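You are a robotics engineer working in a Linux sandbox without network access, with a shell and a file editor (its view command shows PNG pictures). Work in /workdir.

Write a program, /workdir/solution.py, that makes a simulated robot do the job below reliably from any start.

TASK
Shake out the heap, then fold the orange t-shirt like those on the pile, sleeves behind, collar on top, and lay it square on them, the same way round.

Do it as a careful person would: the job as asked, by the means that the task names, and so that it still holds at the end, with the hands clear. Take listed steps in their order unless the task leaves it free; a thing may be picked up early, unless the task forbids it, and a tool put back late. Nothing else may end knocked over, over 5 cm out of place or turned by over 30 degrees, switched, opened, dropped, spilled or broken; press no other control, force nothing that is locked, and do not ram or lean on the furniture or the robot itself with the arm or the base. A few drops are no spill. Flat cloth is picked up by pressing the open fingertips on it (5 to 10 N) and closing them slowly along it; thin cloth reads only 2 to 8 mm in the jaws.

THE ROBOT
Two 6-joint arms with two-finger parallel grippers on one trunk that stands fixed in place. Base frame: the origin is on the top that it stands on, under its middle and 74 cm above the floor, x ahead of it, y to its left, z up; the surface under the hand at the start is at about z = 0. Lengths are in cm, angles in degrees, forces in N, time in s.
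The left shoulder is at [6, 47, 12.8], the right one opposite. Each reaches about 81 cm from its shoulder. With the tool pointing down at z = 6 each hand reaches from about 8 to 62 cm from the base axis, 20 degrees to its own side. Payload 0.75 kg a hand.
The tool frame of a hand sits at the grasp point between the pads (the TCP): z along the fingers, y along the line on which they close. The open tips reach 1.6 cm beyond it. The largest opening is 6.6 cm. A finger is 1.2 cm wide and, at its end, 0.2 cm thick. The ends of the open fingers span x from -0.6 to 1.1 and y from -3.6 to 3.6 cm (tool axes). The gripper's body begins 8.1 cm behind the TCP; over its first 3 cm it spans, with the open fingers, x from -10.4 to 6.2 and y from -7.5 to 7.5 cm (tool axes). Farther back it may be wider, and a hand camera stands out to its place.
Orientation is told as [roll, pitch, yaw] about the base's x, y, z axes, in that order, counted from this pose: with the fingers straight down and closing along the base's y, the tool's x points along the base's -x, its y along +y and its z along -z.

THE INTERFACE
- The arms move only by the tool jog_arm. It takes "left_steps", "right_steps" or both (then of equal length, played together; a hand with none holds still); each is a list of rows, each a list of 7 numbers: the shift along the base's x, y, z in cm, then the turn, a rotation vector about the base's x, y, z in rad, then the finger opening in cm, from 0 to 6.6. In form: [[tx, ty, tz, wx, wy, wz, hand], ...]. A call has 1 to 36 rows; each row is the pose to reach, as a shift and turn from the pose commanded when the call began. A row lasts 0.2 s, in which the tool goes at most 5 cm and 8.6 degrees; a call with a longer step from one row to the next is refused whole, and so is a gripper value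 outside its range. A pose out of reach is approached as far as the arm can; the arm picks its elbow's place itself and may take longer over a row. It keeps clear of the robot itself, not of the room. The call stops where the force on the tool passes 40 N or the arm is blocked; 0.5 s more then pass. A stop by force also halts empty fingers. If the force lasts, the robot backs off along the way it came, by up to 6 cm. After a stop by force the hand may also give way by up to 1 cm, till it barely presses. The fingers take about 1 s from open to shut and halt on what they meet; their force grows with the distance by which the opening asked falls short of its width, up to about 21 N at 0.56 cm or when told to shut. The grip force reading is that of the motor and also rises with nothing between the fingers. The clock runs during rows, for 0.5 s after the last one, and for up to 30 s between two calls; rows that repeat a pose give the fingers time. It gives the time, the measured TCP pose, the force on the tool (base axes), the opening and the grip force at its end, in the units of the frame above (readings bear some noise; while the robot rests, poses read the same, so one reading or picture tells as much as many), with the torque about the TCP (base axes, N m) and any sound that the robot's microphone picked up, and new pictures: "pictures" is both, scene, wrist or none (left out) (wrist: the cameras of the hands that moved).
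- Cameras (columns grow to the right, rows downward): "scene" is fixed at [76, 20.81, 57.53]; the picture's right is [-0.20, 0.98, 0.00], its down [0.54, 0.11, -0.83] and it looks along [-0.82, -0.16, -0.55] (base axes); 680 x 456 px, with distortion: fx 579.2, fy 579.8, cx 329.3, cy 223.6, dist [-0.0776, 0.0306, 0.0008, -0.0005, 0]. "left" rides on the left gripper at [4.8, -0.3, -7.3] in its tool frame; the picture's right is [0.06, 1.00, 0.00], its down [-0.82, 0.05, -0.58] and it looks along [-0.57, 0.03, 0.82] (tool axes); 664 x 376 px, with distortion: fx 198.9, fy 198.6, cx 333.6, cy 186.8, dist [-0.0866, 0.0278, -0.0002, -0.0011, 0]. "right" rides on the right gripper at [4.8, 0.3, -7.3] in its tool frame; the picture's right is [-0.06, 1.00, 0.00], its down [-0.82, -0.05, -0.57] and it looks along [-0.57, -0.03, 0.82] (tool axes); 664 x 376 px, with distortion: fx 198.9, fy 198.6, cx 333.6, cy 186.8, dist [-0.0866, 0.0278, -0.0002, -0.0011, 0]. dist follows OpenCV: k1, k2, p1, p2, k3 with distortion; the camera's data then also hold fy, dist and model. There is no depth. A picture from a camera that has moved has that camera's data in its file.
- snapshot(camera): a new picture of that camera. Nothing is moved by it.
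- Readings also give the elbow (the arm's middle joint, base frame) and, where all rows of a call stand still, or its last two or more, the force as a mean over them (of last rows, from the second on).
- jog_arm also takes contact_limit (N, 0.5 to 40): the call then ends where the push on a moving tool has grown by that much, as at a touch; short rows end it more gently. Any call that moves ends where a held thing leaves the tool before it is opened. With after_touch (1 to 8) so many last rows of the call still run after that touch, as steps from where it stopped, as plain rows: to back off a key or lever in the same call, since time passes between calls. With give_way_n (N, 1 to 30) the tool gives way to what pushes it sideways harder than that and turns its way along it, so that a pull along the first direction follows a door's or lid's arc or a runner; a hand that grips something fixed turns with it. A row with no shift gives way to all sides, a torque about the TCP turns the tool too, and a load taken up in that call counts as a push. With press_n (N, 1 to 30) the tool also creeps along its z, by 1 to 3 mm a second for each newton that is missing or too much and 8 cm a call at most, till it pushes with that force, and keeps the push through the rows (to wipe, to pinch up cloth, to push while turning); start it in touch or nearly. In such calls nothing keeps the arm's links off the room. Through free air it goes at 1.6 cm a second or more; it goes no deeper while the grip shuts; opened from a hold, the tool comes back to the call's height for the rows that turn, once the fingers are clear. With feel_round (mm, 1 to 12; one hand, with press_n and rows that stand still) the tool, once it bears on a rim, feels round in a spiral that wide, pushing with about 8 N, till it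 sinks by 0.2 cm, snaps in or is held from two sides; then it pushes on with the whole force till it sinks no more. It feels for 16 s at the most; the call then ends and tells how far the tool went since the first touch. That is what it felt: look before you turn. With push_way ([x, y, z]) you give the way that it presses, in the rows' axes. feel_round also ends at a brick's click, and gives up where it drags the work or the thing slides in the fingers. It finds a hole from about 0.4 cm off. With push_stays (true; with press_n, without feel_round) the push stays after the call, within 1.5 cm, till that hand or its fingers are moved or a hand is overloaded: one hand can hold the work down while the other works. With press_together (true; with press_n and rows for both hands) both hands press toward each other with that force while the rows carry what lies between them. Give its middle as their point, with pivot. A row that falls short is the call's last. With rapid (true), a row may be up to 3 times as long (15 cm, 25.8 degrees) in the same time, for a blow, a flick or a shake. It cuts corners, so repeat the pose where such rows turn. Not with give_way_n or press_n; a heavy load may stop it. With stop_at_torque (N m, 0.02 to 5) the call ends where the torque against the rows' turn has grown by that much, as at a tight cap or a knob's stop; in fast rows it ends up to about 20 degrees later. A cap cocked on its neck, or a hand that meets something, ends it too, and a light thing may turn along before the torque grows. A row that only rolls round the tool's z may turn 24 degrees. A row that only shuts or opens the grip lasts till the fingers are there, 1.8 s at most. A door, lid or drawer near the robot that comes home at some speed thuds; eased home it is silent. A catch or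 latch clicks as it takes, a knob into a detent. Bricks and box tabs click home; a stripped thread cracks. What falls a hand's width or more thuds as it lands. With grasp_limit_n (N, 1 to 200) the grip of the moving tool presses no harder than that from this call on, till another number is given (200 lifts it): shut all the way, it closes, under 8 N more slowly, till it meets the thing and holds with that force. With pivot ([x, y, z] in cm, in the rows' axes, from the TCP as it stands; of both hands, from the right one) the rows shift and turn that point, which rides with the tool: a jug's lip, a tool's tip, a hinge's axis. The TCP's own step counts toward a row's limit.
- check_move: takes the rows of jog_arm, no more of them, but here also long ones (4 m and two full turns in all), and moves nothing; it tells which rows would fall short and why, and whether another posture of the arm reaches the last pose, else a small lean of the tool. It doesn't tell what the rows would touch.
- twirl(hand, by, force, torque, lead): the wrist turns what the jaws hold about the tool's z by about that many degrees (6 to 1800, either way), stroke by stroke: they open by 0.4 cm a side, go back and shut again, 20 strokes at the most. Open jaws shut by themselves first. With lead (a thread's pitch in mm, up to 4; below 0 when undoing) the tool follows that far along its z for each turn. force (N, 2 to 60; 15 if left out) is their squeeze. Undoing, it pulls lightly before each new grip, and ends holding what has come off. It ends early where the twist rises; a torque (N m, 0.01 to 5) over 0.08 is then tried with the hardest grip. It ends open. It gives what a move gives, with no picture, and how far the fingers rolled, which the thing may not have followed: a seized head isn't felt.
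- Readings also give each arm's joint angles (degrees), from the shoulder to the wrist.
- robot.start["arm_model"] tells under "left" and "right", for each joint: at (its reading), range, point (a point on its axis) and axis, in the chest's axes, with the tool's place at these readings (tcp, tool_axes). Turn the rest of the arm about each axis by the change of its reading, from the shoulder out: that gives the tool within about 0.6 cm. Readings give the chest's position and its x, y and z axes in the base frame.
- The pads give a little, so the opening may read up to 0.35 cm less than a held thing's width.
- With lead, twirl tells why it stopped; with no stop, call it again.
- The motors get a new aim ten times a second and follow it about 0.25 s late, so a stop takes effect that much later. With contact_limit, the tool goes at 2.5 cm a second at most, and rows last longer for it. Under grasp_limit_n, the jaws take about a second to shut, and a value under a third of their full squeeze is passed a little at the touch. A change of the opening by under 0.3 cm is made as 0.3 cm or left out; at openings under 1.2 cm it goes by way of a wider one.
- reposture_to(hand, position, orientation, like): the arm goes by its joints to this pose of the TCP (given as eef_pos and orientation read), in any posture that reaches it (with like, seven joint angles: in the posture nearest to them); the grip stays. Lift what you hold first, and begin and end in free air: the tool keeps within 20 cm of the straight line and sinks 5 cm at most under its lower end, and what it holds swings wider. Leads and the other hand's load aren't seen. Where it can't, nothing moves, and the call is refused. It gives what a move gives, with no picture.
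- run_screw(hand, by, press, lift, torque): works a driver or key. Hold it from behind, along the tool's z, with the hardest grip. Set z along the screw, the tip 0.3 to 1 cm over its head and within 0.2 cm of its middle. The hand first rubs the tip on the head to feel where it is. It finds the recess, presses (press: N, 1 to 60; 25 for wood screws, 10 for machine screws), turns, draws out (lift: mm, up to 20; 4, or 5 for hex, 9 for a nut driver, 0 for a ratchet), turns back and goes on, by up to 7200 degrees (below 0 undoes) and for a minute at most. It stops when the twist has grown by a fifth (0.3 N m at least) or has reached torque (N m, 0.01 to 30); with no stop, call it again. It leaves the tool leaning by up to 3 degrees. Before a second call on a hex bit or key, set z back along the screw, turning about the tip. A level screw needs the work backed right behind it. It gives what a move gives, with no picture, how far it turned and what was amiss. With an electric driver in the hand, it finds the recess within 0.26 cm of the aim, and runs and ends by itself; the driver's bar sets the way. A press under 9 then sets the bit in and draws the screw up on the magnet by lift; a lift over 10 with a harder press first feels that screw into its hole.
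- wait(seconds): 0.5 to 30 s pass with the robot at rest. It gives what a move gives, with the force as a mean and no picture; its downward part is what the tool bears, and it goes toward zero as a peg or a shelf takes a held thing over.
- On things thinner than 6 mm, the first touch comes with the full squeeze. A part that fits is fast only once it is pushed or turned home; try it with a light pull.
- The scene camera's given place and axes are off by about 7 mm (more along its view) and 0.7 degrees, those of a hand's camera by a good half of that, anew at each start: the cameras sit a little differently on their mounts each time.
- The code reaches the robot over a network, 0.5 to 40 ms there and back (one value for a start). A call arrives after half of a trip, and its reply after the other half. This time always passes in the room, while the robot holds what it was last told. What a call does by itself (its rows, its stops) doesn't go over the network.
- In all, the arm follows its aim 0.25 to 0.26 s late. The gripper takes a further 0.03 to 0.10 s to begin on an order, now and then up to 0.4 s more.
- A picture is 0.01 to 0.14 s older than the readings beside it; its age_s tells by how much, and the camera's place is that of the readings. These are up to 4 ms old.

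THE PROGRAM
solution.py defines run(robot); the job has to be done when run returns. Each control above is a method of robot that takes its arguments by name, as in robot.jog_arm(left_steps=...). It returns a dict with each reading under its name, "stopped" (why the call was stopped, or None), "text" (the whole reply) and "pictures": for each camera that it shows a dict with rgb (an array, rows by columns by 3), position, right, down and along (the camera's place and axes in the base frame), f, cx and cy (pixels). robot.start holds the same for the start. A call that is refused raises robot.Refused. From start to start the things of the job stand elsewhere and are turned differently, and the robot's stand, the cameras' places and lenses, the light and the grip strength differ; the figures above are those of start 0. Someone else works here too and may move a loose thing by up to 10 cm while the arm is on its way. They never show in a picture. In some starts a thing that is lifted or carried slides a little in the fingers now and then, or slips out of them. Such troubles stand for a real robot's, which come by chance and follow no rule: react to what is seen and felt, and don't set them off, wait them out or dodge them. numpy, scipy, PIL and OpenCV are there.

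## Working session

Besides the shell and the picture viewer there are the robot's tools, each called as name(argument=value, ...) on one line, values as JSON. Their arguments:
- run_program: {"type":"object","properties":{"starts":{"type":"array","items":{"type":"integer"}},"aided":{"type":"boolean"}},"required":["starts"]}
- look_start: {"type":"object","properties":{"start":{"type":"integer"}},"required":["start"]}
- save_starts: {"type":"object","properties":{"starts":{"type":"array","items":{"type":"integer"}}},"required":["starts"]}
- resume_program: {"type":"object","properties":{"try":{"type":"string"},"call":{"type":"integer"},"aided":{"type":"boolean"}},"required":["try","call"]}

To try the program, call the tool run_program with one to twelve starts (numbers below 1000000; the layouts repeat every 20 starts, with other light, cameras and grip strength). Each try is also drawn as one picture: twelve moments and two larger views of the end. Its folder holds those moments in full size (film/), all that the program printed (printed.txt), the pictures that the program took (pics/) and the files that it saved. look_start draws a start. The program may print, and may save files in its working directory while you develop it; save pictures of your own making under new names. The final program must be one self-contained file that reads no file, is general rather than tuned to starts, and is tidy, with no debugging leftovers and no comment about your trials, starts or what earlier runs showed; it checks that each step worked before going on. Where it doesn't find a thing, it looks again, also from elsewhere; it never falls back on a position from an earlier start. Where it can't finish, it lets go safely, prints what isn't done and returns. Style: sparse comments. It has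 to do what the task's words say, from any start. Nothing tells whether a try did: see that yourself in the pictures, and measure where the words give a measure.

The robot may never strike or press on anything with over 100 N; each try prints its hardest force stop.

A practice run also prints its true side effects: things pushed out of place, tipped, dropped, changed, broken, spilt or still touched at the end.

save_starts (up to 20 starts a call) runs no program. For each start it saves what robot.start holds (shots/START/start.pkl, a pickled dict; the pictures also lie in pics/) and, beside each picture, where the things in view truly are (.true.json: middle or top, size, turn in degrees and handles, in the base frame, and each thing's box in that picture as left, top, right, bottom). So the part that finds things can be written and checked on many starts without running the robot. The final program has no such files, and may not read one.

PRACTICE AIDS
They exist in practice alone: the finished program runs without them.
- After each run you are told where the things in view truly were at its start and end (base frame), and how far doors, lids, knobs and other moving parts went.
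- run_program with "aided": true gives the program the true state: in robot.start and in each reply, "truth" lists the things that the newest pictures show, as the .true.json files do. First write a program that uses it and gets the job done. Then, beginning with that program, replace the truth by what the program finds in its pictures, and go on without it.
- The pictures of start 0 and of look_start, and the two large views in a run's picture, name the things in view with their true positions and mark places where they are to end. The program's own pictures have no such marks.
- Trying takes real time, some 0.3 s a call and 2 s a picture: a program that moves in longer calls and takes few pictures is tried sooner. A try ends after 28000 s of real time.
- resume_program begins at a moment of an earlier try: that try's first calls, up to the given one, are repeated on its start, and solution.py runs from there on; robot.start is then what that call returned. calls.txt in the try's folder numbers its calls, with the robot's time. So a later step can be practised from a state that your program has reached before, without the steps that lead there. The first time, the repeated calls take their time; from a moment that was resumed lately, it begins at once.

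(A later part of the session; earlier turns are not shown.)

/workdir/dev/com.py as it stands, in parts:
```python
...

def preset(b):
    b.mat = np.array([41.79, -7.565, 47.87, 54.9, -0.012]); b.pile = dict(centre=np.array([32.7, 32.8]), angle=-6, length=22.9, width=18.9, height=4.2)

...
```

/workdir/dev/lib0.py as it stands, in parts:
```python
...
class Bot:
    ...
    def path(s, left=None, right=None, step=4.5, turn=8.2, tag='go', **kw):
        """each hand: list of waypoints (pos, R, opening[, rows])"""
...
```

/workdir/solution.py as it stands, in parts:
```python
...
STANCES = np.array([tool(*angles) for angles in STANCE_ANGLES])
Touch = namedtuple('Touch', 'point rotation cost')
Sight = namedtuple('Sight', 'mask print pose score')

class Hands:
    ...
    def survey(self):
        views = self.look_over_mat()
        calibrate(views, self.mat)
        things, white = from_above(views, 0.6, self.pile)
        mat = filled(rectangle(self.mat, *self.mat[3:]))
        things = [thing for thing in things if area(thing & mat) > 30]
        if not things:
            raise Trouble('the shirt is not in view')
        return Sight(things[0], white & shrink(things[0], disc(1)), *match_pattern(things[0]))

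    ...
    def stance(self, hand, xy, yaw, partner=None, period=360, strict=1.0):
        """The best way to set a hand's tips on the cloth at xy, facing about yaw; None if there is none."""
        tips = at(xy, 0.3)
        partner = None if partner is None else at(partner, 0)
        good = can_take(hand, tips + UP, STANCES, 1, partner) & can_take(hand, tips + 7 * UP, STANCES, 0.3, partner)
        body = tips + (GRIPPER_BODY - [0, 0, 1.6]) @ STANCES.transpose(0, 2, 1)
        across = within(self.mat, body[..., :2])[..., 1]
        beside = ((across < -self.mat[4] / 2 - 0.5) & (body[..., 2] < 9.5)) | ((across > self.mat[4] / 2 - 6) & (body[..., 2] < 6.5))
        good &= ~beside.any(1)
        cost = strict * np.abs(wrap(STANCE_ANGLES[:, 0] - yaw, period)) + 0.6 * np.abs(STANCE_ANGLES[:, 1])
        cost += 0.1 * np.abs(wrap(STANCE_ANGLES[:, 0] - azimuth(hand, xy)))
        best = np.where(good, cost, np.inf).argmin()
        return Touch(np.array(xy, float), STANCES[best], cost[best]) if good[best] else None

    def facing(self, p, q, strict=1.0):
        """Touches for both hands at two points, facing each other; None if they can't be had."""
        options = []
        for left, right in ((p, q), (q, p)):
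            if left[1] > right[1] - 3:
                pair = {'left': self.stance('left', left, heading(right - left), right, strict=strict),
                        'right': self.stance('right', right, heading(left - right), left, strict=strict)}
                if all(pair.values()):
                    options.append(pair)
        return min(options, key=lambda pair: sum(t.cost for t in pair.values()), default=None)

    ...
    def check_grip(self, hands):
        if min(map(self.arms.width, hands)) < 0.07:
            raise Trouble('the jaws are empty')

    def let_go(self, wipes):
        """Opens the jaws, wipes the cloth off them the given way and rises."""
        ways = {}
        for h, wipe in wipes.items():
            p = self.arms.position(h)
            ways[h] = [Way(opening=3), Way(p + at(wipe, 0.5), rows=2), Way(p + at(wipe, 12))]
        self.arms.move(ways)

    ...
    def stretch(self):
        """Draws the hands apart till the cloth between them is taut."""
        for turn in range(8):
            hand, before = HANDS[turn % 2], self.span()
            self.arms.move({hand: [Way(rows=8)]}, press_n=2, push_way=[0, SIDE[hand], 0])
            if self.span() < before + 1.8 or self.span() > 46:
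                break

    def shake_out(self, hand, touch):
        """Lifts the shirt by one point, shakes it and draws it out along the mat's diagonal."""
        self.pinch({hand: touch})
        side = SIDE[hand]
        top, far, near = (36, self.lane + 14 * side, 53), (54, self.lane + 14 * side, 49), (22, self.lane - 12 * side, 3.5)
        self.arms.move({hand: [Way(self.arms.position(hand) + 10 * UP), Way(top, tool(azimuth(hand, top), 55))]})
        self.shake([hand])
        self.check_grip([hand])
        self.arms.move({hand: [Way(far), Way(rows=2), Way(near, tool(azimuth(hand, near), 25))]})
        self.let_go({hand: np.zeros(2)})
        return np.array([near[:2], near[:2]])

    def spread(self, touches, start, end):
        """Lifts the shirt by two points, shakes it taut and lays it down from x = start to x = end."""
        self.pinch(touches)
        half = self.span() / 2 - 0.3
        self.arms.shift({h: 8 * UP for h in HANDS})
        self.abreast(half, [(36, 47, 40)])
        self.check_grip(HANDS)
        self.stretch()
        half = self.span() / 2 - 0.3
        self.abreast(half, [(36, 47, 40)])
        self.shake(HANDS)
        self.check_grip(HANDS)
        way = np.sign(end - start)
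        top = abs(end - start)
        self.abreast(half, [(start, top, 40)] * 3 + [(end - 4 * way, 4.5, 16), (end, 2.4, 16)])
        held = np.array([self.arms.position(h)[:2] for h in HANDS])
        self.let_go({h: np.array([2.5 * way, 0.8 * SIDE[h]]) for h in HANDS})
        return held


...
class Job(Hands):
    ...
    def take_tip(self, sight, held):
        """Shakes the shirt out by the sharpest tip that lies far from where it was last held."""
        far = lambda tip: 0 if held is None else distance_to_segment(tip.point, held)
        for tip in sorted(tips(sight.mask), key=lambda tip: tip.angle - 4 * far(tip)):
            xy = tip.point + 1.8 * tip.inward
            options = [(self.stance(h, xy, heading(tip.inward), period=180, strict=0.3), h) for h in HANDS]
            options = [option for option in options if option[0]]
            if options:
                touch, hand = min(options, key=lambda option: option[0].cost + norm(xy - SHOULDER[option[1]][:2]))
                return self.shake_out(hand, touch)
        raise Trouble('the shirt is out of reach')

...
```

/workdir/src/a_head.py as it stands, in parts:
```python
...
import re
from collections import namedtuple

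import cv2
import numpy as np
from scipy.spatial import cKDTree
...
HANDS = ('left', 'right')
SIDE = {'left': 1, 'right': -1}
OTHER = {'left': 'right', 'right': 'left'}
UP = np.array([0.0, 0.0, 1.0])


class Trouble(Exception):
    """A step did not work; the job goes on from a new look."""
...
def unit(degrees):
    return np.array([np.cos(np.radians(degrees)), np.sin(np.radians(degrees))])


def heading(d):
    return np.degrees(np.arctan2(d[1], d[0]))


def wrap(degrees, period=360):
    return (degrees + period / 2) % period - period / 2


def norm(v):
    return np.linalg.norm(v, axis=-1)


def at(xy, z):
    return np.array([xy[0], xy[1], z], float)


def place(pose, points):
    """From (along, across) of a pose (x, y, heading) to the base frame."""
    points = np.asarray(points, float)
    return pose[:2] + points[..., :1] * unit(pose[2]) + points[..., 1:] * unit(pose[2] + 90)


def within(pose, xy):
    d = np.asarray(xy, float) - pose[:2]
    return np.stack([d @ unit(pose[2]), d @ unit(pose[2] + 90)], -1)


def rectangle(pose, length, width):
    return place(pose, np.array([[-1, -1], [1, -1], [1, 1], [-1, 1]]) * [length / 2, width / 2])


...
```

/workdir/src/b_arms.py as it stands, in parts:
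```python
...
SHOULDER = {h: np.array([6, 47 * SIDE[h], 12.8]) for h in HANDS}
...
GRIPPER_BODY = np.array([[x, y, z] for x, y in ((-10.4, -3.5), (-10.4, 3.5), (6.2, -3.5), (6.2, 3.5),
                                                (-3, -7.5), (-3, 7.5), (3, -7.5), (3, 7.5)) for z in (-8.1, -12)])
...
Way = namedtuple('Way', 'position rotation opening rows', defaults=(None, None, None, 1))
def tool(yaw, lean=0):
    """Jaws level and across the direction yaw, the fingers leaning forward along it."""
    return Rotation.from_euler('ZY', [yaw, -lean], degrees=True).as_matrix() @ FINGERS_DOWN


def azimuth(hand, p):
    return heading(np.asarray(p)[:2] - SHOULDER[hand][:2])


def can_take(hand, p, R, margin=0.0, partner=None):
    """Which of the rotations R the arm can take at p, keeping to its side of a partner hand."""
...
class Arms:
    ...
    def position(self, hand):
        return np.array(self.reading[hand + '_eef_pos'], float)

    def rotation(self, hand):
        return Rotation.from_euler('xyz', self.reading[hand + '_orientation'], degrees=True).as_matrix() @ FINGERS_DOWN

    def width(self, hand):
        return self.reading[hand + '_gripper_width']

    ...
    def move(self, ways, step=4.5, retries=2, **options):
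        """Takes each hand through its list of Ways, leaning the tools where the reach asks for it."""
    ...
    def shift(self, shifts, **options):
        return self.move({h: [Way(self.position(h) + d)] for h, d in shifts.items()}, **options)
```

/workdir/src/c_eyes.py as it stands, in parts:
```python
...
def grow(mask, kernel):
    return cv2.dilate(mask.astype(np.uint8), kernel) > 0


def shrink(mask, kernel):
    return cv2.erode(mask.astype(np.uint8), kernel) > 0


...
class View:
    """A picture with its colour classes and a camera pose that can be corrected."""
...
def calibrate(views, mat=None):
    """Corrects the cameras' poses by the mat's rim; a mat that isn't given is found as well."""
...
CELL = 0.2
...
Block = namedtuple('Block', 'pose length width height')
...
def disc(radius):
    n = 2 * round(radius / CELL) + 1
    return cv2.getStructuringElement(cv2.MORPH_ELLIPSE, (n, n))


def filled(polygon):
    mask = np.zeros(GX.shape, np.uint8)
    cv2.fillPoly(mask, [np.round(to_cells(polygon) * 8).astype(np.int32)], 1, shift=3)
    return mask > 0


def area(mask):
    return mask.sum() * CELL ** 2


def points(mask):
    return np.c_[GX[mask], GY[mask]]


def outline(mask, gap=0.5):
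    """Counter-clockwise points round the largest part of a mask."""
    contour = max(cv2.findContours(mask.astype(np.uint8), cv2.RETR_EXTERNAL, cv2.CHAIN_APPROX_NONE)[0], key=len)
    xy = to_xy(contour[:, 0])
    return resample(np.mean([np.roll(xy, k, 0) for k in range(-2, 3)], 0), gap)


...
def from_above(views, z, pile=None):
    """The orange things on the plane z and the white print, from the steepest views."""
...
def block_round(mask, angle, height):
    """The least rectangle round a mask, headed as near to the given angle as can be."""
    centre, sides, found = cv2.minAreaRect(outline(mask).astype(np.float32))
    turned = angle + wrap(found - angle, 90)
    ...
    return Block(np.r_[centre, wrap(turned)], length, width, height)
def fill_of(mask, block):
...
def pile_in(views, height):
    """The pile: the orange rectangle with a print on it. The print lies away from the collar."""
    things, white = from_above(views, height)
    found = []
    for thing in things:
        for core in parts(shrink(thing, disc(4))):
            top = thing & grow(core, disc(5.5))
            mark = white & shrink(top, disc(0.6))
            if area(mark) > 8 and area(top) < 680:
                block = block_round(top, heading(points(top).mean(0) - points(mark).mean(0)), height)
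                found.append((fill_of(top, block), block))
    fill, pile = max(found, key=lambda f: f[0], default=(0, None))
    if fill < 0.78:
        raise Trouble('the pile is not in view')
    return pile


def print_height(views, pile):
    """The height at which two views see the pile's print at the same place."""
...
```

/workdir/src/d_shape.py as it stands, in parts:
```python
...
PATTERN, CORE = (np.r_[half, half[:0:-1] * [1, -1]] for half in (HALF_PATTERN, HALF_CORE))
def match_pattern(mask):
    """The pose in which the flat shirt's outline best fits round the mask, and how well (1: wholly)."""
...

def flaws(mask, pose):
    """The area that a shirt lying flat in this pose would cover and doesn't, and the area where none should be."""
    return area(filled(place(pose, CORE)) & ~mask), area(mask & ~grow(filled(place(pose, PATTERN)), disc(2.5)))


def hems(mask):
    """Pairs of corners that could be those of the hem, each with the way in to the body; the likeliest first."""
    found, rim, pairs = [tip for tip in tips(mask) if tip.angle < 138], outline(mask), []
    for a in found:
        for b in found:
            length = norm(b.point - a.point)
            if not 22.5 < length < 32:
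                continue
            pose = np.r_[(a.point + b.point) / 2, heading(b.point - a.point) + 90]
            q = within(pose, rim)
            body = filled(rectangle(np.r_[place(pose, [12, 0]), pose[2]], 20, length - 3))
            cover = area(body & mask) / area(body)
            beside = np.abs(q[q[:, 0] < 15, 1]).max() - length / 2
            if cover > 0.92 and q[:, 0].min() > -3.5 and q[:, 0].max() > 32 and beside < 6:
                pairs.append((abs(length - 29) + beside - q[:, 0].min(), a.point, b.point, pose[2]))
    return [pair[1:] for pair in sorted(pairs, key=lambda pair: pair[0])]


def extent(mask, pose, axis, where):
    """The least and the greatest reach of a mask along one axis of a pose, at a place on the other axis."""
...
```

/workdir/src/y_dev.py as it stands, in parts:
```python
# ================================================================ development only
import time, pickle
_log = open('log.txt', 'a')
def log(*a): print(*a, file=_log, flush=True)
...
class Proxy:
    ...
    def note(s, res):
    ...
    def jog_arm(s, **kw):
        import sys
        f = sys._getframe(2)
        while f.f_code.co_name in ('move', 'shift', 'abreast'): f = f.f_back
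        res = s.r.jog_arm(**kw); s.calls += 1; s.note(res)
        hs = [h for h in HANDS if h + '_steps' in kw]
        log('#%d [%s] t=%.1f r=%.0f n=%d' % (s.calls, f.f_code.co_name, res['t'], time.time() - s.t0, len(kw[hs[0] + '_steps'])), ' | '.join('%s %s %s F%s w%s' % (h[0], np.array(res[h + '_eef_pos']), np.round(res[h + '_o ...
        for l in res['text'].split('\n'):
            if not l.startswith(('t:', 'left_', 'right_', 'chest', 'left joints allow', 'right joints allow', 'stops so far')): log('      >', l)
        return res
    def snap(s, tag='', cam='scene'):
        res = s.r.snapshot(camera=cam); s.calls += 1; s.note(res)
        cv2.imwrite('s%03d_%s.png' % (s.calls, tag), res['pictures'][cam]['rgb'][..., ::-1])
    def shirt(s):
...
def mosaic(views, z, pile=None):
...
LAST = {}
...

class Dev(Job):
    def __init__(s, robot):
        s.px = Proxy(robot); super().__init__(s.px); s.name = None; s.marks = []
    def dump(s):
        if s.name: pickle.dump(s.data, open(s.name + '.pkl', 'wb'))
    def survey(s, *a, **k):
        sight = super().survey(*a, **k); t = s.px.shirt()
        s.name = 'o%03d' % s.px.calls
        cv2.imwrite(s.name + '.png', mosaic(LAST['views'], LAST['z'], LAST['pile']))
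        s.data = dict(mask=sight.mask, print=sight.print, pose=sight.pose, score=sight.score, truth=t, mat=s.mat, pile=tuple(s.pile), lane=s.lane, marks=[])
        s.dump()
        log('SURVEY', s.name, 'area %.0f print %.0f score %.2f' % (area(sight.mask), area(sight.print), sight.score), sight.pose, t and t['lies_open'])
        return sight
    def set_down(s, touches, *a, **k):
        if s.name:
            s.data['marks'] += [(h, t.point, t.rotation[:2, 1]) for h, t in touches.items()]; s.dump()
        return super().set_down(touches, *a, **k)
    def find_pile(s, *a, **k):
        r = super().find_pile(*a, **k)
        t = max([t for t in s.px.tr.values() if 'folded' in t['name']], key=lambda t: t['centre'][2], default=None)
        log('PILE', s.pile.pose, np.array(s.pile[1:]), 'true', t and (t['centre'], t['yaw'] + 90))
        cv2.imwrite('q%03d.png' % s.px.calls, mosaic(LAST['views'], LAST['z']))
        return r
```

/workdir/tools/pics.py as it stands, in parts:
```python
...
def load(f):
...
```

View /workdir/v/a.png

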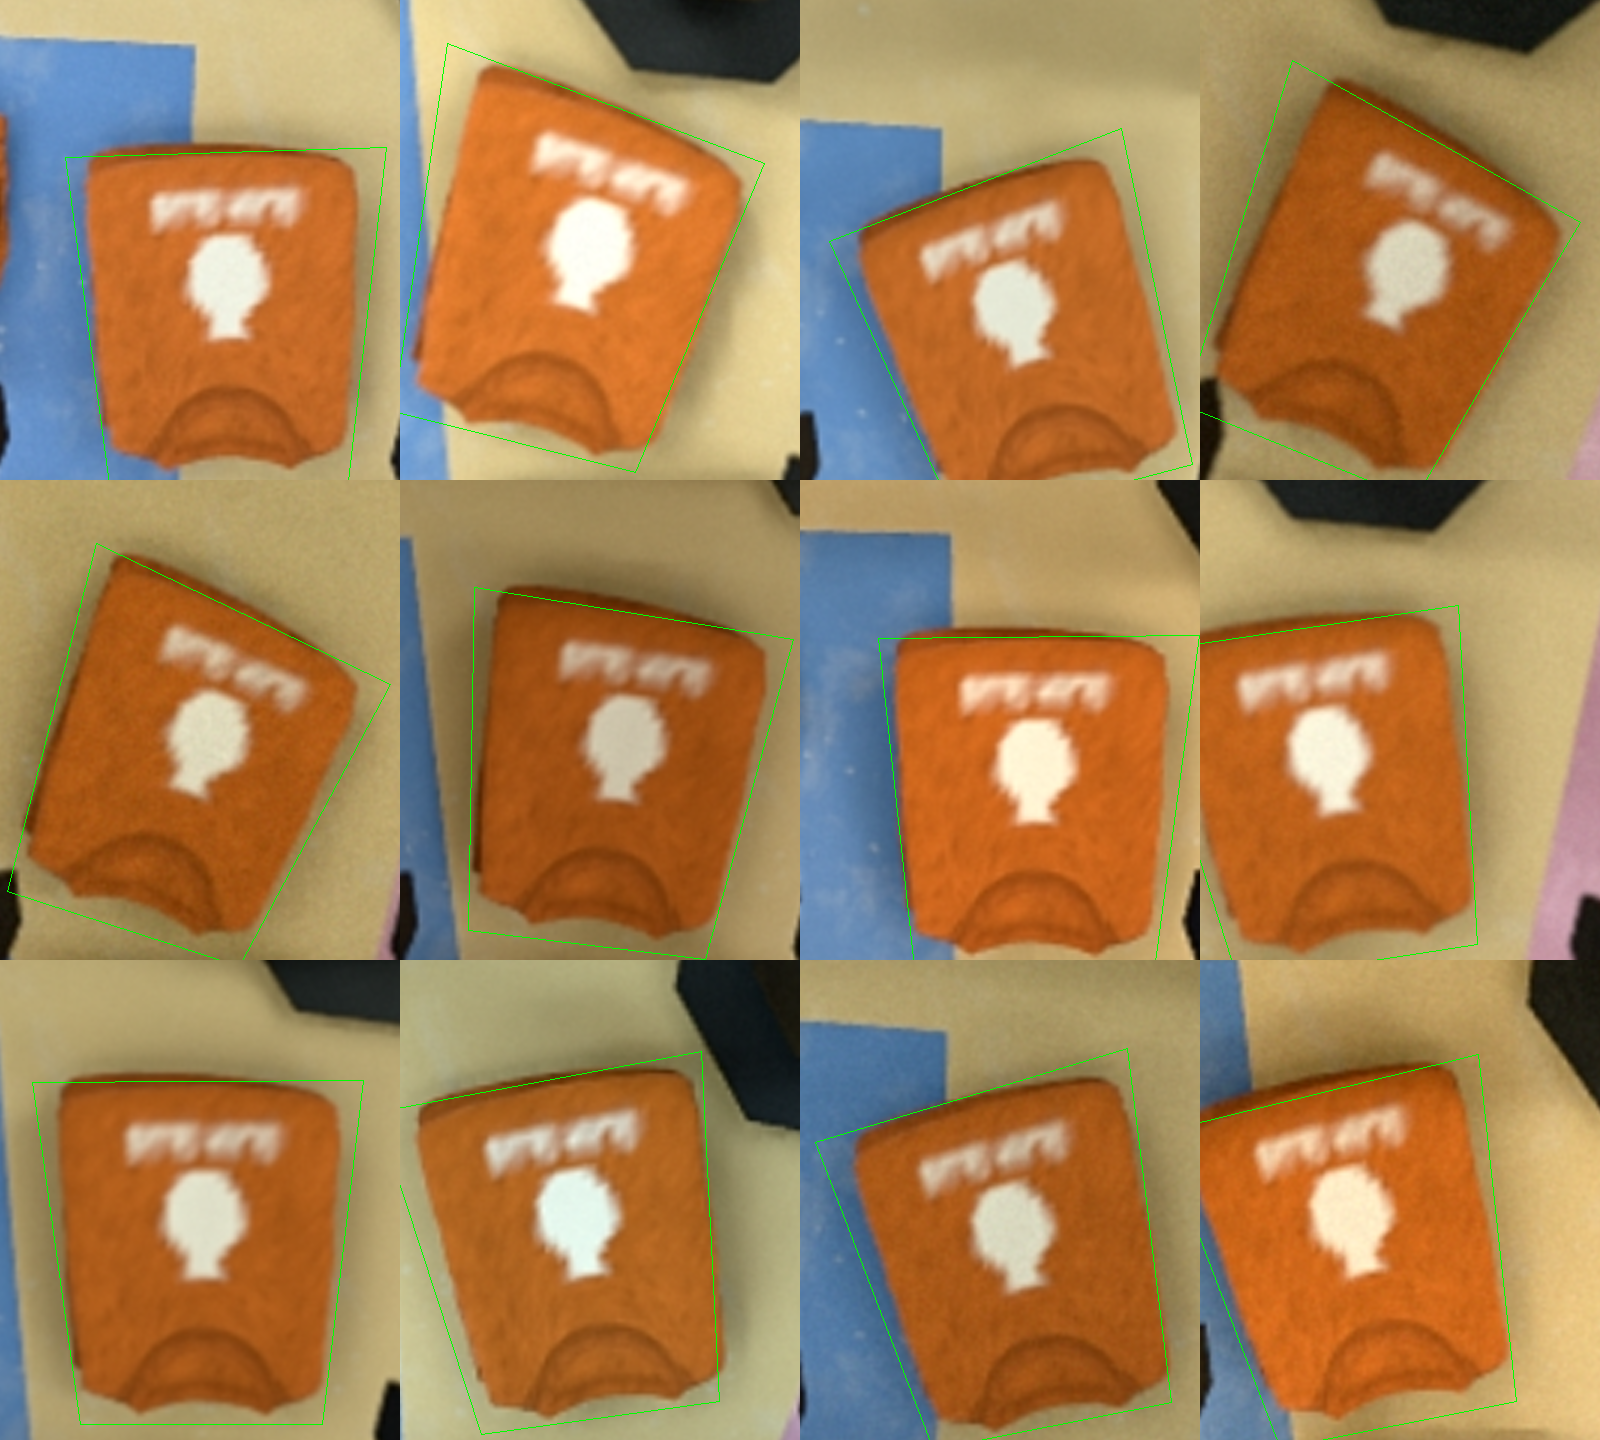

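```bash
cd /workdir && cat > src/e_job.py <<'E'
# ---------------------------------------------------------------- looking and handling

STANCE_ANGLES = np.array([(yaw, lean) for yaw in range(-180, 180, 6) for lean in (-24, -12, 0, 8, 16, 24, 30, 36, 42)])
STANCES = np.array([tool(*angles) for angles in STANCE_ANGLES])
Touch = namedtuple('Touch', 'point rotation cost')
Sight = namedtuple('Sight', 'mask print')


class Workplace:
    """Where the mat, the pile and the shirt are."""

    def __init__(self, robot):
        self.arms = Arms(robot)
        self.mat = self.pile = None
        self.lane = 0.0

    def look(self, spots):
        ways = {h: [Way(spot, tool(0), 6.6)] for h, spot in spots.items()}
        return [View(p) for p in self.arms.move(ways, pictures='wrist')['pictures'].values()]

    def look_over_mat(self):
        stops = sorted([(19, 30), (45, 24)], key=lambda stop: abs(stop[0] - self.arms.position('left')[0]))
        return [view for x, z in stops for view in self.look({h: (x, self.lane + 14 * SIDE[h], z) for h in HANDS})]

    def find_places(self):
        views = self.look_over_mat() + self.look({'left': (36, 34, 34)}) + self.look({'left': (22, 34, 34)})
        self.mat = calibrate(views + [View(self.arms.robot.start['pictures']['scene'], doubt=0.5)])
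        above = self.find_pile()
        aside = self.look({'left': at(self.pile.pose[:2] - [7, 16], 30)})
        calibrate(aside, self.mat)
        self.pile = pile_in(above, print_height(above + aside, self.pile))
        self.choose_lane()

    def choose_lane(self):
        edge = rectangle(*self.pile[:3])[:, 1].min()
        self.lane = np.clip(min(0, edge - 24.5), self.mat[1] - 3.5, self.mat[1] + 3.5)

    def find_pile(self):
        """Looks for the pile till it lies right under the camera; gives that view."""
        elsewhere = [(30, 34), (32, 18), (30, 46), (40, 32), (22, 28)]
        spot = self.pile.pose[:2] if self.pile else elsewhere.pop(0)
        for _ in range(9):
            views = self.look({'left': at(np.subtract(spot, [7, 0]), 37)})
            calibrate(views, self.mat)
            pile = pile_in(views, self.pile.height if self.pile else 4.0)
            if pile and norm(pile.pose[:2] - spot) < 4.5:
                self.pile = pile
                return views
            if not pile and not elsewhere:
                break
            spot = pile.pose[:2] if pile else elsewhere.pop(0)
        raise Trouble('the pile is not in view')

    def survey(self, z=0.6):
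        views = self.look_over_mat()
        calibrate(views, self.mat)
        things, white = from_above(views, z, self.pile)
        beside_pile = filled(rectangle(self.pile.pose, self.pile.length + 4.5, self.pile.width + 5))
        if any(area(thing & beside_pile) > 8 for thing in things) or len(things) > 1:
            with suppress(Trouble):
                self.find_pile()
                things, white = from_above(views, z, self.pile)
        if not things:
            raise Trouble('the shirt is not in view')
        return Sight(things[0], white & shrink(things[0], disc(1)))


class Hands(Workplace):
    """Ways to handle cloth."""

    def parked(self, hand):
        return [Way(at(self.arms.position(hand), max(self.arms.position(hand)[2], 16))),
                Way((28, self.lane + 36 * SIDE[hand], 28), tool(-20 * SIDE[hand]))]

    def stance(self, hand, xy, yaw, partner=None, period=360, strict=1.0):
        """The best way to set a hand's tips on the cloth at xy, facing about yaw; None if there is none."""
        tips = at(xy, 0.3)
        partner = None if partner is None else at(partner, 0)
        good = can_take(hand, tips + UP, STANCES, 1, partner) & can_take(hand, tips + 7 * UP, STANCES, 0.3, partner)
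        body = tips + (GRIPPER_BODY - [0, 0, 1.6]) @ STANCES.transpose(0, 2, 1)
        across = within(self.mat, body[..., :2])[..., 1]
        beside = ((across < -self.mat[4] / 2 - 0.5) & (body[..., 2] < 9.5)) | ((across > self.mat[4] / 2 - 1) & (body[..., 2] < 6.5))
        good &= ~beside.any(1)
        cost = strict * np.abs(wrap(STANCE_ANGLES[:, 0] - yaw, period)) + 0.6 * np.abs(STANCE_ANGLES[:, 1])
        cost += 0.1 * np.abs(wrap(STANCE_ANGLES[:, 0] - azimuth(hand, xy)))
        best = np.where(good, cost, np.inf).argmin()
        return Touch(np.array(xy, float), STANCES[best], cost[best]) if good[best] else None

    def facing(self, p, q, strict=1.0):
        """Touches for both hands at two points, facing each other; None if they can't be had."""
        options = []
        for left, right in ((p, q), (q, p)):
            if left[1] > right[1] - 3:
                pair = {'left': self.stance('left', left, heading(right - left), right, strict=strict),
                        'right': self.stance('right', right, heading(left - right), left, strict=strict)}
                if all(pair.values()):
                    options.append(pair)
        return min(options, key=lambda pair: sum(t.cost for t in pair.values()), default=None)

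    def set_down(self, touches, opening, height=0.6):
        if not touches or not all(touches.values()):
            raise Trouble('the shirt is out of reach')
        ways = {h: self.parked(h) for h in HANDS}
        for h, t in touches.items():
            above = at(t.point, height) - 1.6 * t.rotation[:, 2]
            ways[h] = [Way(at(self.arms.position(h), max(self.arms.position(h)[2], 12))),
                       Way(above + 10 * UP, t.rotation, opening), Way(above)]
        self.arms.move(ways)

    def pinch(self, touches, opening=4.5, height=0.6):
        self.set_down(touches, opening, height)
        self.arms.move({h: [Way(rows=2), Way(opening=0, rows=5), Way()] for h in touches}, press_n=5, grasp_limit_n=8)
        self.arms.shift({h: 3 * UP for h in touches}, step=1.5)
        self.check_grip(touches)

    def check_grip(self, hands):
        if min(map(self.arms.width, hands)) < 0.07:
            raise Trouble('the jaws are empty')

    def let_go(self, wipes):
        """Opens the jaws, wipes the cloth off them the given way and rises."""
        ways = {}
        for h, wipe in wipes.items():
            p = self.arms.position(h)
            ways[h] = [Way(opening=3), Way(p + at(wipe, 0.4), rows=3), Way(p + at(wipe, 12))]
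        self.arms.move(ways)

    def stroke(self, touches, runs, height=0.8):
        """Slides the open fingertips along the cloth with a light push."""
        self.set_down(touches, 3, height)
        self.arms.move({h: [Way(rows=3), Way(self.arms.position(h) + at(run, 0))] for h, run in runs.items()},
                       step=1.2, press_n=3)
        self.arms.shift({h: 10 * UP for h in touches})

    def carry_over(self, goals, rise):
        """Takes what the hands hold over an arc to these points and leaves it there."""
        ways, wipes = {}, {}
        for h, goal in goals.items():
            p = self.arms.position(h)
            d, angles = goal - p, np.linspace(0, np.pi, 11)[1:]
            ways[h] = [Way(p + d * (1 - np.cos(t)) / 2 + UP * rise * norm(d) / 2 * np.sin(t)) for t in angles]
            wipes[h] = 3.5 * unit(heading(d))
        self.arms.move(ways)
        self.check_grip(goals)
        self.let_go(wipes)

    def shake(self, hands):
        ways = {h: [Way(self.arms.position(h) - depth * UP) for depth in (10, 10, 0, 0) * 2] for h in hands}
        self.arms.move(ways, step=14, rapid=True)
        self.check_grip(hands)

    def abreast(self, half, stops, line=None, **options):
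        """Both hands, this far to either side of a line (else the lane), go through stops of (along, z, lean)."""
        line = np.array([0, self.lane, 0]) if line is None else line
        self.arms.move({h: [Way(at(place(line, [a, half * SIDE[h]]), z), tool(line[2] - 86 * SIDE[h], lean))
                            for a, z, lean in stops] for h in HANDS}, **options)

    def span(self):
        return norm(self.arms.position('left') - self.arms.position('right'))

    def stretch(self):
        """Draws the hands apart till the cloth between them is taut."""
        for turn in range(8):
            hand, before = HANDS[turn % 2], self.span()
            self.arms.move({hand: [Way(rows=8)]}, press_n=2, push_way=[0, SIDE[hand], 0])
            if self.span() < before + 1.8 or self.span() > 44:
                break

    def shake_out(self, hand, touch, height=0.6):
        """Lifts the shirt by one point, shakes it and draws it out along the mat's diagonal."""
        self.pinch({hand: touch}, height=height)
        side = SIDE[hand]
        top, far = (34, self.lane + 14 * side, 52), (58, self.lane + 14 * side, 45)
        near = (17, side * max(side * self.lane - 12, -12), 3.5)
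        self.arms.move({hand: [Way(self.arms.position(hand) + 20 * UP), Way(top, tool(azimuth(hand, top), 60))]})
        self.shake([hand])
        self.arms.move({hand: [Way(far), Way(rows=2), Way(near, tool(-100 * side, 28))]})
        self.let_go({hand: np.zeros(2)})
        return np.array([near[:2], near[:2]])

    def spread(self, touches, start, end, top):
        """Lifts the shirt by two points, shakes it taut and lays it down from x = start to x = end."""
        self.pinch(touches)
        half = self.span() / 2 - 0.3
        self.arms.shift({h: 9 * UP for h in HANDS})
        self.abreast(half, [(30, 46, 55)])
        self.check_grip(HANDS)
        self.stretch()
        half = self.span() / 2 - 0.3
        self.abreast(half, [(30, 46, 55)])
        self.shake(HANDS)
        way = np.sign(end - start)
        self.abreast(half, [(start, 45, 55)] * 3 + [(start, top, 50), (end - 5 * way, 4.5, 16), (end, 2.4, 16)])
        held = np.array([self.arms.position(h)[:2] for h in HANDS])
        self.let_go({h: np.array([2 * way, 0.8 * SIDE[h]]) for h in HANDS})
        return held

    def put_down(self):
        """Leaves whatever the hands hold in the middle of the mat, and raises them."""
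        for _ in range(3):
            holding = [h for h in HANDS if self.arms.opening[h] < 1 and self.arms.width(h) > 0.07]
            with suppress(Trouble):
                if holding:
                    self.arms.move({h: [Way(at(self.arms.position(h), 34))] for h in HANDS})
                    self.abreast(np.clip(self.span() / 2, 7, 14), [(38, 30, 40), (26, 5, 28)], np.array([0, self.mat[1] - 4, 0]))
                self.arms.move({h: [Way(opening=4), Way(at(self.arms.position(h), 24))] for h in HANDS})
                return
        for h in HANDS:
            self.arms.reposture(h, (30, self.lane + 20 * SIDE[h], 24))


E
cat > src/f_steps.py <<'E'
# ---------------------------------------------------------------- opening the shirt out

def distance_to_segment(xy, ends):
    d = ends[1] - ends[0]
    share = np.clip((xy - ends[0]) @ d / (d @ d + 1e-9), 0, 1)
    return norm(xy - ends[0] - share[..., None] * d)


class Opener(Hands):
    """Takes the shirt up by ever better points till it lies flat, face down, along the lane."""

    def __init__(self, robot):
        super().__init__(robot)
        self.held = None
        self.steps = self.hem_lays = self.in_a_row = 0
        self.chance = np.random.default_rng(0)

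    def free_tips(self, mask):
        room = np.array([self.pile.length, self.pile.width]) / 2 + 3.5
        return [tip for tip in tips(mask) if (np.abs(within(self.pile.pose, tip.point)) > room).any()]

    def whim(self):
        """Varies the choice of holds more and more, so that no poor hold is taken for ever."""
        return self.chance.normal() * np.clip(self.steps - 3, 0, 8) / 8

    def take_tip(self, mask):
        """Shakes the shirt out by the sharpest tip that lies far from where it was last held."""
        far = lambda tip: 0 if self.held is None else distance_to_segment(tip.point, self.held)
        for tip in sorted(self.free_tips(mask), key=lambda tip: tip.angle - 5 * far(tip) + 20 * self.whim()):
            xy = tip.point + 1.8 * tip.inward
            options = [(self.stance(h, xy, heading(tip.inward), period=180, strict=0.3), h) for h in HANDS]
            options = [option for option in options if option[0]]
            if options:
                touch, hand = min(options, key=lambda option: option[0].cost + norm(xy - SHOULDER[option[1]][:2]))
                return self.shake_out(hand, touch)
        raise Trouble('the shirt is out of reach')

    def free_pair(self, mask):
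        """The two ends of a shirt drawn out by one point; else two free tips with the shirt to one side."""
        found, cloth = self.free_tips(mask), points(mask)[::20]
        free = np.array([distance_to_segment(tip.point, self.held) for tip in found])
        sharp = np.clip([(170 - tip.angle) / 80 for tip in found], 0, 1)
        drawn_out = norm(self.held[0] - self.held[1]) < 1
        pairs = []
        for i, j in combinations(range(len(found)), 2):
            a, b = found[i], found[j]
            length = norm(a.point - b.point)
            share = np.mean((cloth - a.point) @ unit(heading(b.point - a.point) + 90) > 0)
            if drawn_out and length > 39:
                pairs.append((sharp[i] + sharp[j] + length / 6, a, b))
            elif not drawn_out and 19 < length < 50:
                worth = (free[i] + free[j]) / free.max() + length / 40 - 4 * min(share, 1 - share)
                pairs.append((sharp[i] + sharp[j] + worth + 0.25 * self.whim(), a, b))
        for _, a, b in sorted(pairs, key=lambda pair: -pair[0])[:6]:
            touches = self.facing(a.point + 1.8 * a.inward, b.point + 1.8 * b.inward, strict=0.5)
            if touches:
                return touches

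    def hem_pair(self, mask, pose, score):
        candidates = hems(mask)
        if score > 0.48:
            candidates = [c for c in candidates if abs(wrap(c[2] - pose[2])) < 30]
            rim = outline(mask)
            wanted = place(pose, [[-21.8, 14.8], [-21.8, -14.8]])
            ends = [rim[norm(rim - corner).argmin()] for corner in wanted]
            if norm(ends - wanted).max() < 4:
                candidates.insert(0 if norm(ends - wanted).max() < 2.5 else len(candidates), (*ends, pose[2]))
        for a, b, inward in candidates:
            if self.in_a_row < (2 if norm(a - b) > 26 else 1):
                along = 1.6 * unit(heading(b - a))
                touches = self.facing(a + along + 1.5 * unit(inward), b - along + 1.5 * unit(inward))
                if touches:
                    return touches

    def lay_face_down(self, sight, touches):
        left, right = touches['left'].point, touches['right'].point
        lies_beyond = (points(sight.mask).mean(0) - right) @ unit(heading(left - right) - 90) > 0
        if lies_beyond == (area(sight.print) < 6):
            return self.spread(touches, 62, 14, 43)
        return self.spread(touches, 10, 56.5, 43)

    def open_further(self, sight, pose, score):
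        size = area(sight.mask)
        self.steps += 1
        touches = self.hem_pair(sight.mask, pose, score) if size > 880 else None
        self.in_a_row = self.in_a_row + 1 if touches else 0
        if touches:
            self.hem_lays += 1
            return self.lay_face_down(sight, touches)
        if self.held is not None and (size > 620 or norm(self.held[0] - self.held[1]) < 1):
            touches = self.free_pair(sight.mask)
        return self.spread(touches, 62, 20, 38) if touches else self.take_tip(sight.mask)

    def smooth(self, pose):
        """Strokes the shoulders outward."""
        spots = place(pose, [[10, 12.5], [10, -12.5]])
        touches = self.facing(*spots)
        out = unit(heading(spots[0] - spots[1])) * np.sign(spots[0, 1] - spots[1, 1])
        self.stroke(touches, {h: 4 * SIDE[h] * out for h in HANDS})

    def open_out(self):
        smoothed = False
        while self.arms.reading['t'] < LAST_START:
            sight = self.survey()
            pose, score = match_pattern(sight.mask)
            missing, extra = flaws(sight.mask, pose)
            placed = abs(wrap(pose[2], 180)) < 20 and abs(pose[0] - 35) < 7 and abs(pose[1] - self.lane) < 6
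            allowed = min(20 + 4 * self.hem_lays, 44) + (0 if smoothed else 30)
            if self.steps and placed and area(sight.print) < 6 and missing < allowed and extra < 15:
                if smoothed:
                    return sight, pose
                self.smooth(pose)
                smoothed = True
            else:
                self.held, smoothed = self.open_further(sight, pose, score), False
        raise Trouble('the shirt could not be spread out flat')


E
cat > src/g_fold.py <<'E'
# ---------------------------------------------------------------- folding and stacking

class Folder(Opener):
    """Folds the face-down shirt into a packet of the pile's size. Poses are headed toward the collar."""

    def fold_edge(self, mask, pose, side, along, crease, inset, onward=0.0):
        """Takes the shirt's edge at one place over a crease that lies this far from its middle line."""
        across = side * extent(mask, pose, 1, along)[(side + 1) // 2] - inset
        spot = place(pose, [along, side * across])
        hand = 'left' if side * unit(pose[2])[0] > 0 else 'right'
        self.pinch({hand: self.stance(hand, spot, pose[2], period=180)}, opening=4)
        self.carry_over({hand: at(place(pose, [along + onward, side * (2 * crease - across)]), 4)}, rise=0.8)

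    def fold_sides(self, sight, pose):
        half = self.pile.width / 2
        q = within(pose, points(sight.mask))
        for side in (1, -1):
            self.fold_edge(sight.mask, pose, side, -16, half - 0.7, 1.0)
        for side in (1, -1):
            sleeve = q[(side * q[:, 1] > 15.3) & (q[:, 0] > 0), 0]
            self.fold_edge(sight.mask, pose, side, sleeve.mean() - 1.5 if len(sleeve) > 150 else 8, half, 1.5, 1.5)
        for _ in range(4):
            mask = self.survey(1.0).mask
            q = within(pose, points(mask))
            along, across = q[np.abs(q[:, 1]).argmax()]
            if abs(across) < half + 2.4:
                return mask
            near = q[q[:, 1] * np.sign(across) > abs(across) - 1]
            along = np.median(near[np.abs(near[:, 0] - along) < 8, 0])
            self.fold_edge(mask, pose, int(np.sign(across)), along, half - 0.4, 1.0)
        raise Trouble('the sides do not stay folded')

    def fold_in_half(self, mask, angle):
        strip = block_round(mask, angle, 0)
        if not (38 < strip.length < 47 and abs(strip.width - self.pile.width - 0.7) < 3.2):
            raise Trouble('the sides are not folded neatly')
        crease = strip.length / 2 - self.pile.length - 0.6
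        edges = extent(mask, strip.pose, 1, 4 - strip.length / 2)
        across = edges.mean() + np.array([-1, 1]) * max(np.ptp(edges) / 2 - 2, 6.6)
        spots = np.array([[extent(mask, strip.pose, 0, b)[0] + 1.8, b] for b in across])
        touches = self.facing(*place(strip.pose, spots))
        self.pinch(touches, opening=4)
        goals = {}
        for h, touch in touches.items():
            along, b = within(strip.pose, touch.point)
            goals[h] = at(place(strip.pose, [2 * crease - along, b - edges.mean()]), 4.5)
        self.carry_over(goals, rise=0.8)
        return self.find_packet(angle)

    def find_packet(self, angle):
        mask = self.survey(1.5).mask
        packet = block_round(mask, angle, 3.0)
        if max(abs(np.subtract(packet[1:3], self.pile[1:3]) - 0.6)) > 3 or fill_of(mask, packet) < 0.8:
            raise Trouble('the shirt is not folded neatly')
        return packet, mask

    def slide_packet(self, packet, goal):
        """Both hands press on the packet and move it toward a pose, by a quarter turn at most."""
        d = goal[:2] - packet.pose[:2]
        turn = np.clip(wrap(goal[2] - packet.pose[2]), -90, 90) if norm(d) < 9 else 0.0
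        stops = []
        for share in np.linspace(0, 1, int(max(abs(turn) / 10, norm(d) / 1.5)) + 2):
            angle = turn * (share - 0.5)
            stops.append({h: Touch(packet.pose[:2] + d * share + SIDE[h] * (7 + share * abs(turn) / 150) * unit(90 + angle),
                                   tool(0.7 * angle - 90 * SIDE[h], 28), 0) for h in HANDS})
        self.set_down(stops[0], 4, packet.height - 0.8)
        self.arms.move({h: [Way(rows=4)] + [Way(self.arms.position(h) + at(stop[h].point - stops[0][h].point, 0), stop[h].rotation)
                                            for stop in stops[1:]] for h in HANDS}, press_n=3)
        self.arms.shift({h: 10 * UP for h in HANDS})
        return self.find_packet(packet.pose[2] + turn)

    def ready_packet(self, packet, mask):
        """Brings the packet clear of the pile's way, with its crease at the far end."""
        goal = np.array([31, max(-9, self.mat[1] - 9.5), 180])
        for _ in range(7):
            d = packet.pose[:2] - goal[:2]
            if abs(d[0]) < 8 and -4 < d[1] < 2 and abs(wrap(packet.pose[2] - 180)) < 20:
                return packet, mask
            packet, mask = self.slide_packet(packet, goal)
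        raise Trouble('the folded shirt could not be turned')

    def push_pile(self, goal, near):
        """Slides the pile to a pose with the left hand's open fingers against its side."""
        self.arms.move({'right': self.parked('right')})
        for _ in range(8):
            self.find_pile()
            pose = self.pile.pose
            d, turn = goal[:2] - pose[:2], wrap(goal[2] - pose[2])
            if norm(d) < near and abs(turn) < 15:
                return
            inward = heading(d) + wrap(pose[2] - heading(d), 90)
            deep = 1 + self.pile[1 if abs(wrap(inward - pose[2], 180)) < 45 else 2] / 2
            slant = np.clip(wrap(heading(d) - inward), -25, 25)
            run = np.clip(d @ unit(inward + slant), 2, 17)
            steer = np.clip(turn, -1.3 * run, 1.3 * run)
            contact = np.array([-deep, np.clip(-deep * np.tan(np.radians(slant)) - (turn - steer) / 5, -5, 5)])
            before, after = np.r_[pose[:2], inward], np.r_[pose[:2] + run * unit(inward + slant), inward + steer]
            yaw = wrap(inward + 45, 180) - 45
            lean = 10 if abs(wrap(yaw - inward)) < 90 else -8
            start, back = place(before, contact - [3.5, 0]), place(after, contact - [2.5, 0])
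            self.arms.move({'left': [Way(at(start, 16), tool(yaw, lean)), Way(at(start, 2.4))]})
            self.arms.move({'left': [Way(at(place(before, contact), 2.2)),
                                     Way(at(place(after, contact), 2.2), tool(yaw + steer, lean))]}, step=1.5)
            self.arms.move({'left': [Way(at(back, 2.6)), Way(at(back, 18))]})
            self.pile = self.pile._replace(pose=np.r_[after[:2], pose[2] + steer])
        raise Trouble('the pile could not be slid into place')

    def lay_on_pile(self, packet, mask):
        """Lifts the packet by the ends of its crease and lays it on the pile with its other face up."""
        across = np.array([-1, 1]) * max(packet.width / 2 - 2.5, 6.6)
        spots = [[extent(mask, packet.pose, 0, b)[0] + 1.3, b] for b in across]
        self.pinch(self.facing(*place(packet.pose, spots)), opening=4, height=packet.height - 1)
        half, hang, top = self.span() / 2 + 0.3, packet.length - 1.3, self.pile.height + 0.5
        line = np.r_[place(packet.pose, np.mean(spots, 0)), wrap(packet.pose[2] + 180)]
        self.abreast(half, [(-1, 9, 30), (-7, 19, 32), (-10, top + hang + 5, 35)], line, step=3.5)
        self.check_grip(HANDS)
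        end = 1.7 - packet.length / 2
        self.abreast(half, [(14.5, top + hang + 4, 40)] * 4, self.pile.pose, step=3)
        self.abreast(half, [(14.5, top + hang + 0.5, 40), (12.5, top + hang - 3.5, 40), (end + 14, top + 13, 35),
                            (end + 5, top + 6.5, 30), (end + 1, top + 3.2, 30), (end, top + 2.2, 30)], self.pile.pose, step=2.5)
        self.check_grip(HANDS)
        self.let_go({h: 2.5 * SIDE[h] * unit(self.pile.pose[2] + 90) for h in HANDS})

    def stack(self, packet, mask):
        self.arms.move({'right': self.parked('right')})
        self.find_pile()
        home = self.pile.pose
        self.push_pile(np.array([np.clip(home[0], 28, 32), packet.pose[1] + 24.5, np.clip(home[2], -10, 0)]), 2.5)
        self.lay_on_pile(packet, mask)
        self.push_pile(home, 1.8)

    def fold(self):
        sight, pose = self.open_out()
        strip = self.fold_sides(sight, pose)
        self.stack(*self.ready_packet(*self.fold_in_half(strip, pose[2])))


E
python3 - <<'E'
p='/workdir/src/a_head.py'; s=open(p).read()
s=s.replace("from collections import namedtuple\n","from collections import namedtuple\nfrom contextlib import suppress\nfrom itertools import combinations\n")
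s=s.replace("UP = np.array([0.0, 0.0, 1.0])\n","UP = np.array([0.0, 0.0, 1.0])\nLAST_START = 1800  # s on the robot's clock; no new attempt is begun later\n")
open(p,'w').write(s)
p='/workdir/src/c_eyes.py'; s=open(p).read()
s=s.replace("""    if fill < 0.78:
        raise Trouble('the pile is not in view')
    return pile
""","""    return pile if fill > 0.78 else None
""").replace("The pile: the orange rectangle with a print on it.","The pile, if in view: the orange rectangle with a print on it.")
open(p,'w').write(s)
p='/workdir/src/d_shape.py'; s=open(p).read()
a=s.index("def flaws"); b=s.index("def hems")
s=s[:a]+'''def flaws(mask, pose):
    """The area that the flat shirt would cover and doesn't (the collar's counts more), and the area beyond it."""
    bare = within(pose, points(filled(place(pose, CORE)) & ~mask))
    missing = np.where((bare[:, 0] > 10) & (np.abs(bare[:, 1]) < 8), 4, 1).sum() * CELL ** 2
    return missing, area(mask & ~grow(filled(place(pose, PATTERN)), disc(2.5)))


'''+s[b:]
open(p,'w').write(s)
p='/workdir/src/b_arms.py'; s=open(p).read()
s=s.rstrip('\n')+'''

    def reposture(self, hand, position):
        """Frees an arm that its rows no longer move, by way of its joints."""
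        with suppress(self.robot.Refused):
            self.reading = self.robot.reposture_to(hand=hand, position=list(map(float, position)), orientation=[0, 0, 0])


'''
open(p,'w').write(s)

p='/workdir/src/y_dev.py'; s=open(p).read()
a=s.index("class Dev(")
s=s[:a]+'''class Dev(Folder):
    def __init__(s, robot):
        s.px = Proxy(robot); super().__init__(s.px); s.name = None
    def dump(s):
        if s.name: pickle.dump(s.data, open(s.name + '.pkl', 'wb'))
    def survey(s, z=0.6):
        sight = super().survey(z); t = s.px.shirt()
        s.name = 'o%03d' % s.px.calls
        cv2.imwrite(s.name + '.png', mosaic(LAST['views'], LAST['z'], LAST['pile']))
        pose, score = match_pattern(sight.mask) if z < .7 else (np.zeros(3), 0)
        s.data = dict(mask=sight.mask, print=sight.print, pose=pose, score=score, truth=t, mat=s.mat, pile=tuple(s.pile), lane=s.lane, marks=[])
        s.dump(); b = block_round(sight.mask, 0, 0)
        log('SURVEY', s.name, 'area %.0f print %.0f' % (area(sight.mask), area(sight.print)), *(('score %.2f' % score, pose, 'flaws %.0f %.0f' % flaws(sight.mask, pose)) if z < .7 else (b.pose, np.array(b[1:3]), 'fill %.2f' % fill_of(sight.mask, b))), t and (t['lies_open'], t['top_z']))
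        return sight
    def set_down(s, touches, *a, **k):
        if s.name and touches and all(touches.values()):
            s.data['marks'] += [(h, t.point, t.rotation[:2, 1]) for h, t in touches.items()]; s.dump()
        return super().set_down(touches, *a, **k)
    def find_pile(s):
        r = super().find_pile()
        t = max([t for t in s.px.tr.values() if 'folded' in t['name']], key=lambda t: t['centre'][2], default=None)
        log('PILE', s.pile.pose, np.array(s.pile[1:]), 'true', t and (t['centre'], t['yaw'] + 90))
        cv2.imwrite('q%03d.png' % s.px.calls, mosaic(LAST['views'], LAST['z']))
        return r
    def lay_on_pile(s, *a):
        r = super().lay_on_pile(*a); s.arms.move({h: s.parked(h) for h in HANDS}); s.px.snap('laid'); log('LAID', s.px.shirt()); return r
    def preset(s, name):
        D = pickle.load(open('/workdir/runs/%s.pkl' % name, 'rb')) if os.path.exists('/workdir/runs') else None
        s.mat, s.pile, s.lane = D['mat'], Block(*D['pile']), D['lane']

'''
s=s.replace("import time, pickle","import time, pickle, os")
s=s.replace("    def snap(s,","    def reposture_to(s, **kw):\n        s.calls += 1; log('REPOSTURE', kw); return s.r.reposture_to(**kw)\n    def snap(s,")
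s=s.replace("res = s.r.jog_arm(**kw); s.calls += 1; s.note(res)","s.calls += 1\n        try: res = s.r.jog_arm(**kw)\n        except s.Refused as e: log('REFUSED', f.f_code.co_name, e); raise\n        s.note(res)")
a=s.index("    def preset"); s=s[:a]+"\n"
open(p,'w').write(s)
E
cat tools/build.sh; cat /tmp/t1.py
```

```text
#!/bin/bash
cd /workdir; cat src/[a-x]_*.py > solution.py; [ -n "$1" ] && cat src/y_dev.py src/$1.py >> solution.py; python3 -c "import ast;ast.parse(open('solution.py').read())"
exec(open('/workdir/tools/fake.py').read())
job=Dev(Fake())
for k in (0,1,2,3,4,5,6,9):
    vs=[View(pickle.load(open(f,'rb'))) for f in sorted(glob.glob(f'/workdir/runs/008_start{k}/p00[1-4]*start.pkl'))]
    mat=calibrate(vs); p=pile_in(vs,4.0); print(k,mat,p.pose,np.array(p[1:]), print_height([vs[-1],vs[0]],p))
job.mat=np.array([41.8,-7.5,0,48,55]); job.lane=-4
for f,held in (('008_start3/o004_start',None),('008_start3/o018_band1',np.array([[20,-21],[20,-21.]])),('008_start3/o035_sleeves',np.array([[20,-27],[20,12.]])),('016_start3/o009_b',None)):
    d=pickle.load(open(f'/workdir/runs/{f}.pkl','rb')); m=d['mask']; t0=time.time()
    print(job.open_step(Sight(m,m&False,*match_pattern(m)),held,0),time.time()-t0)
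```

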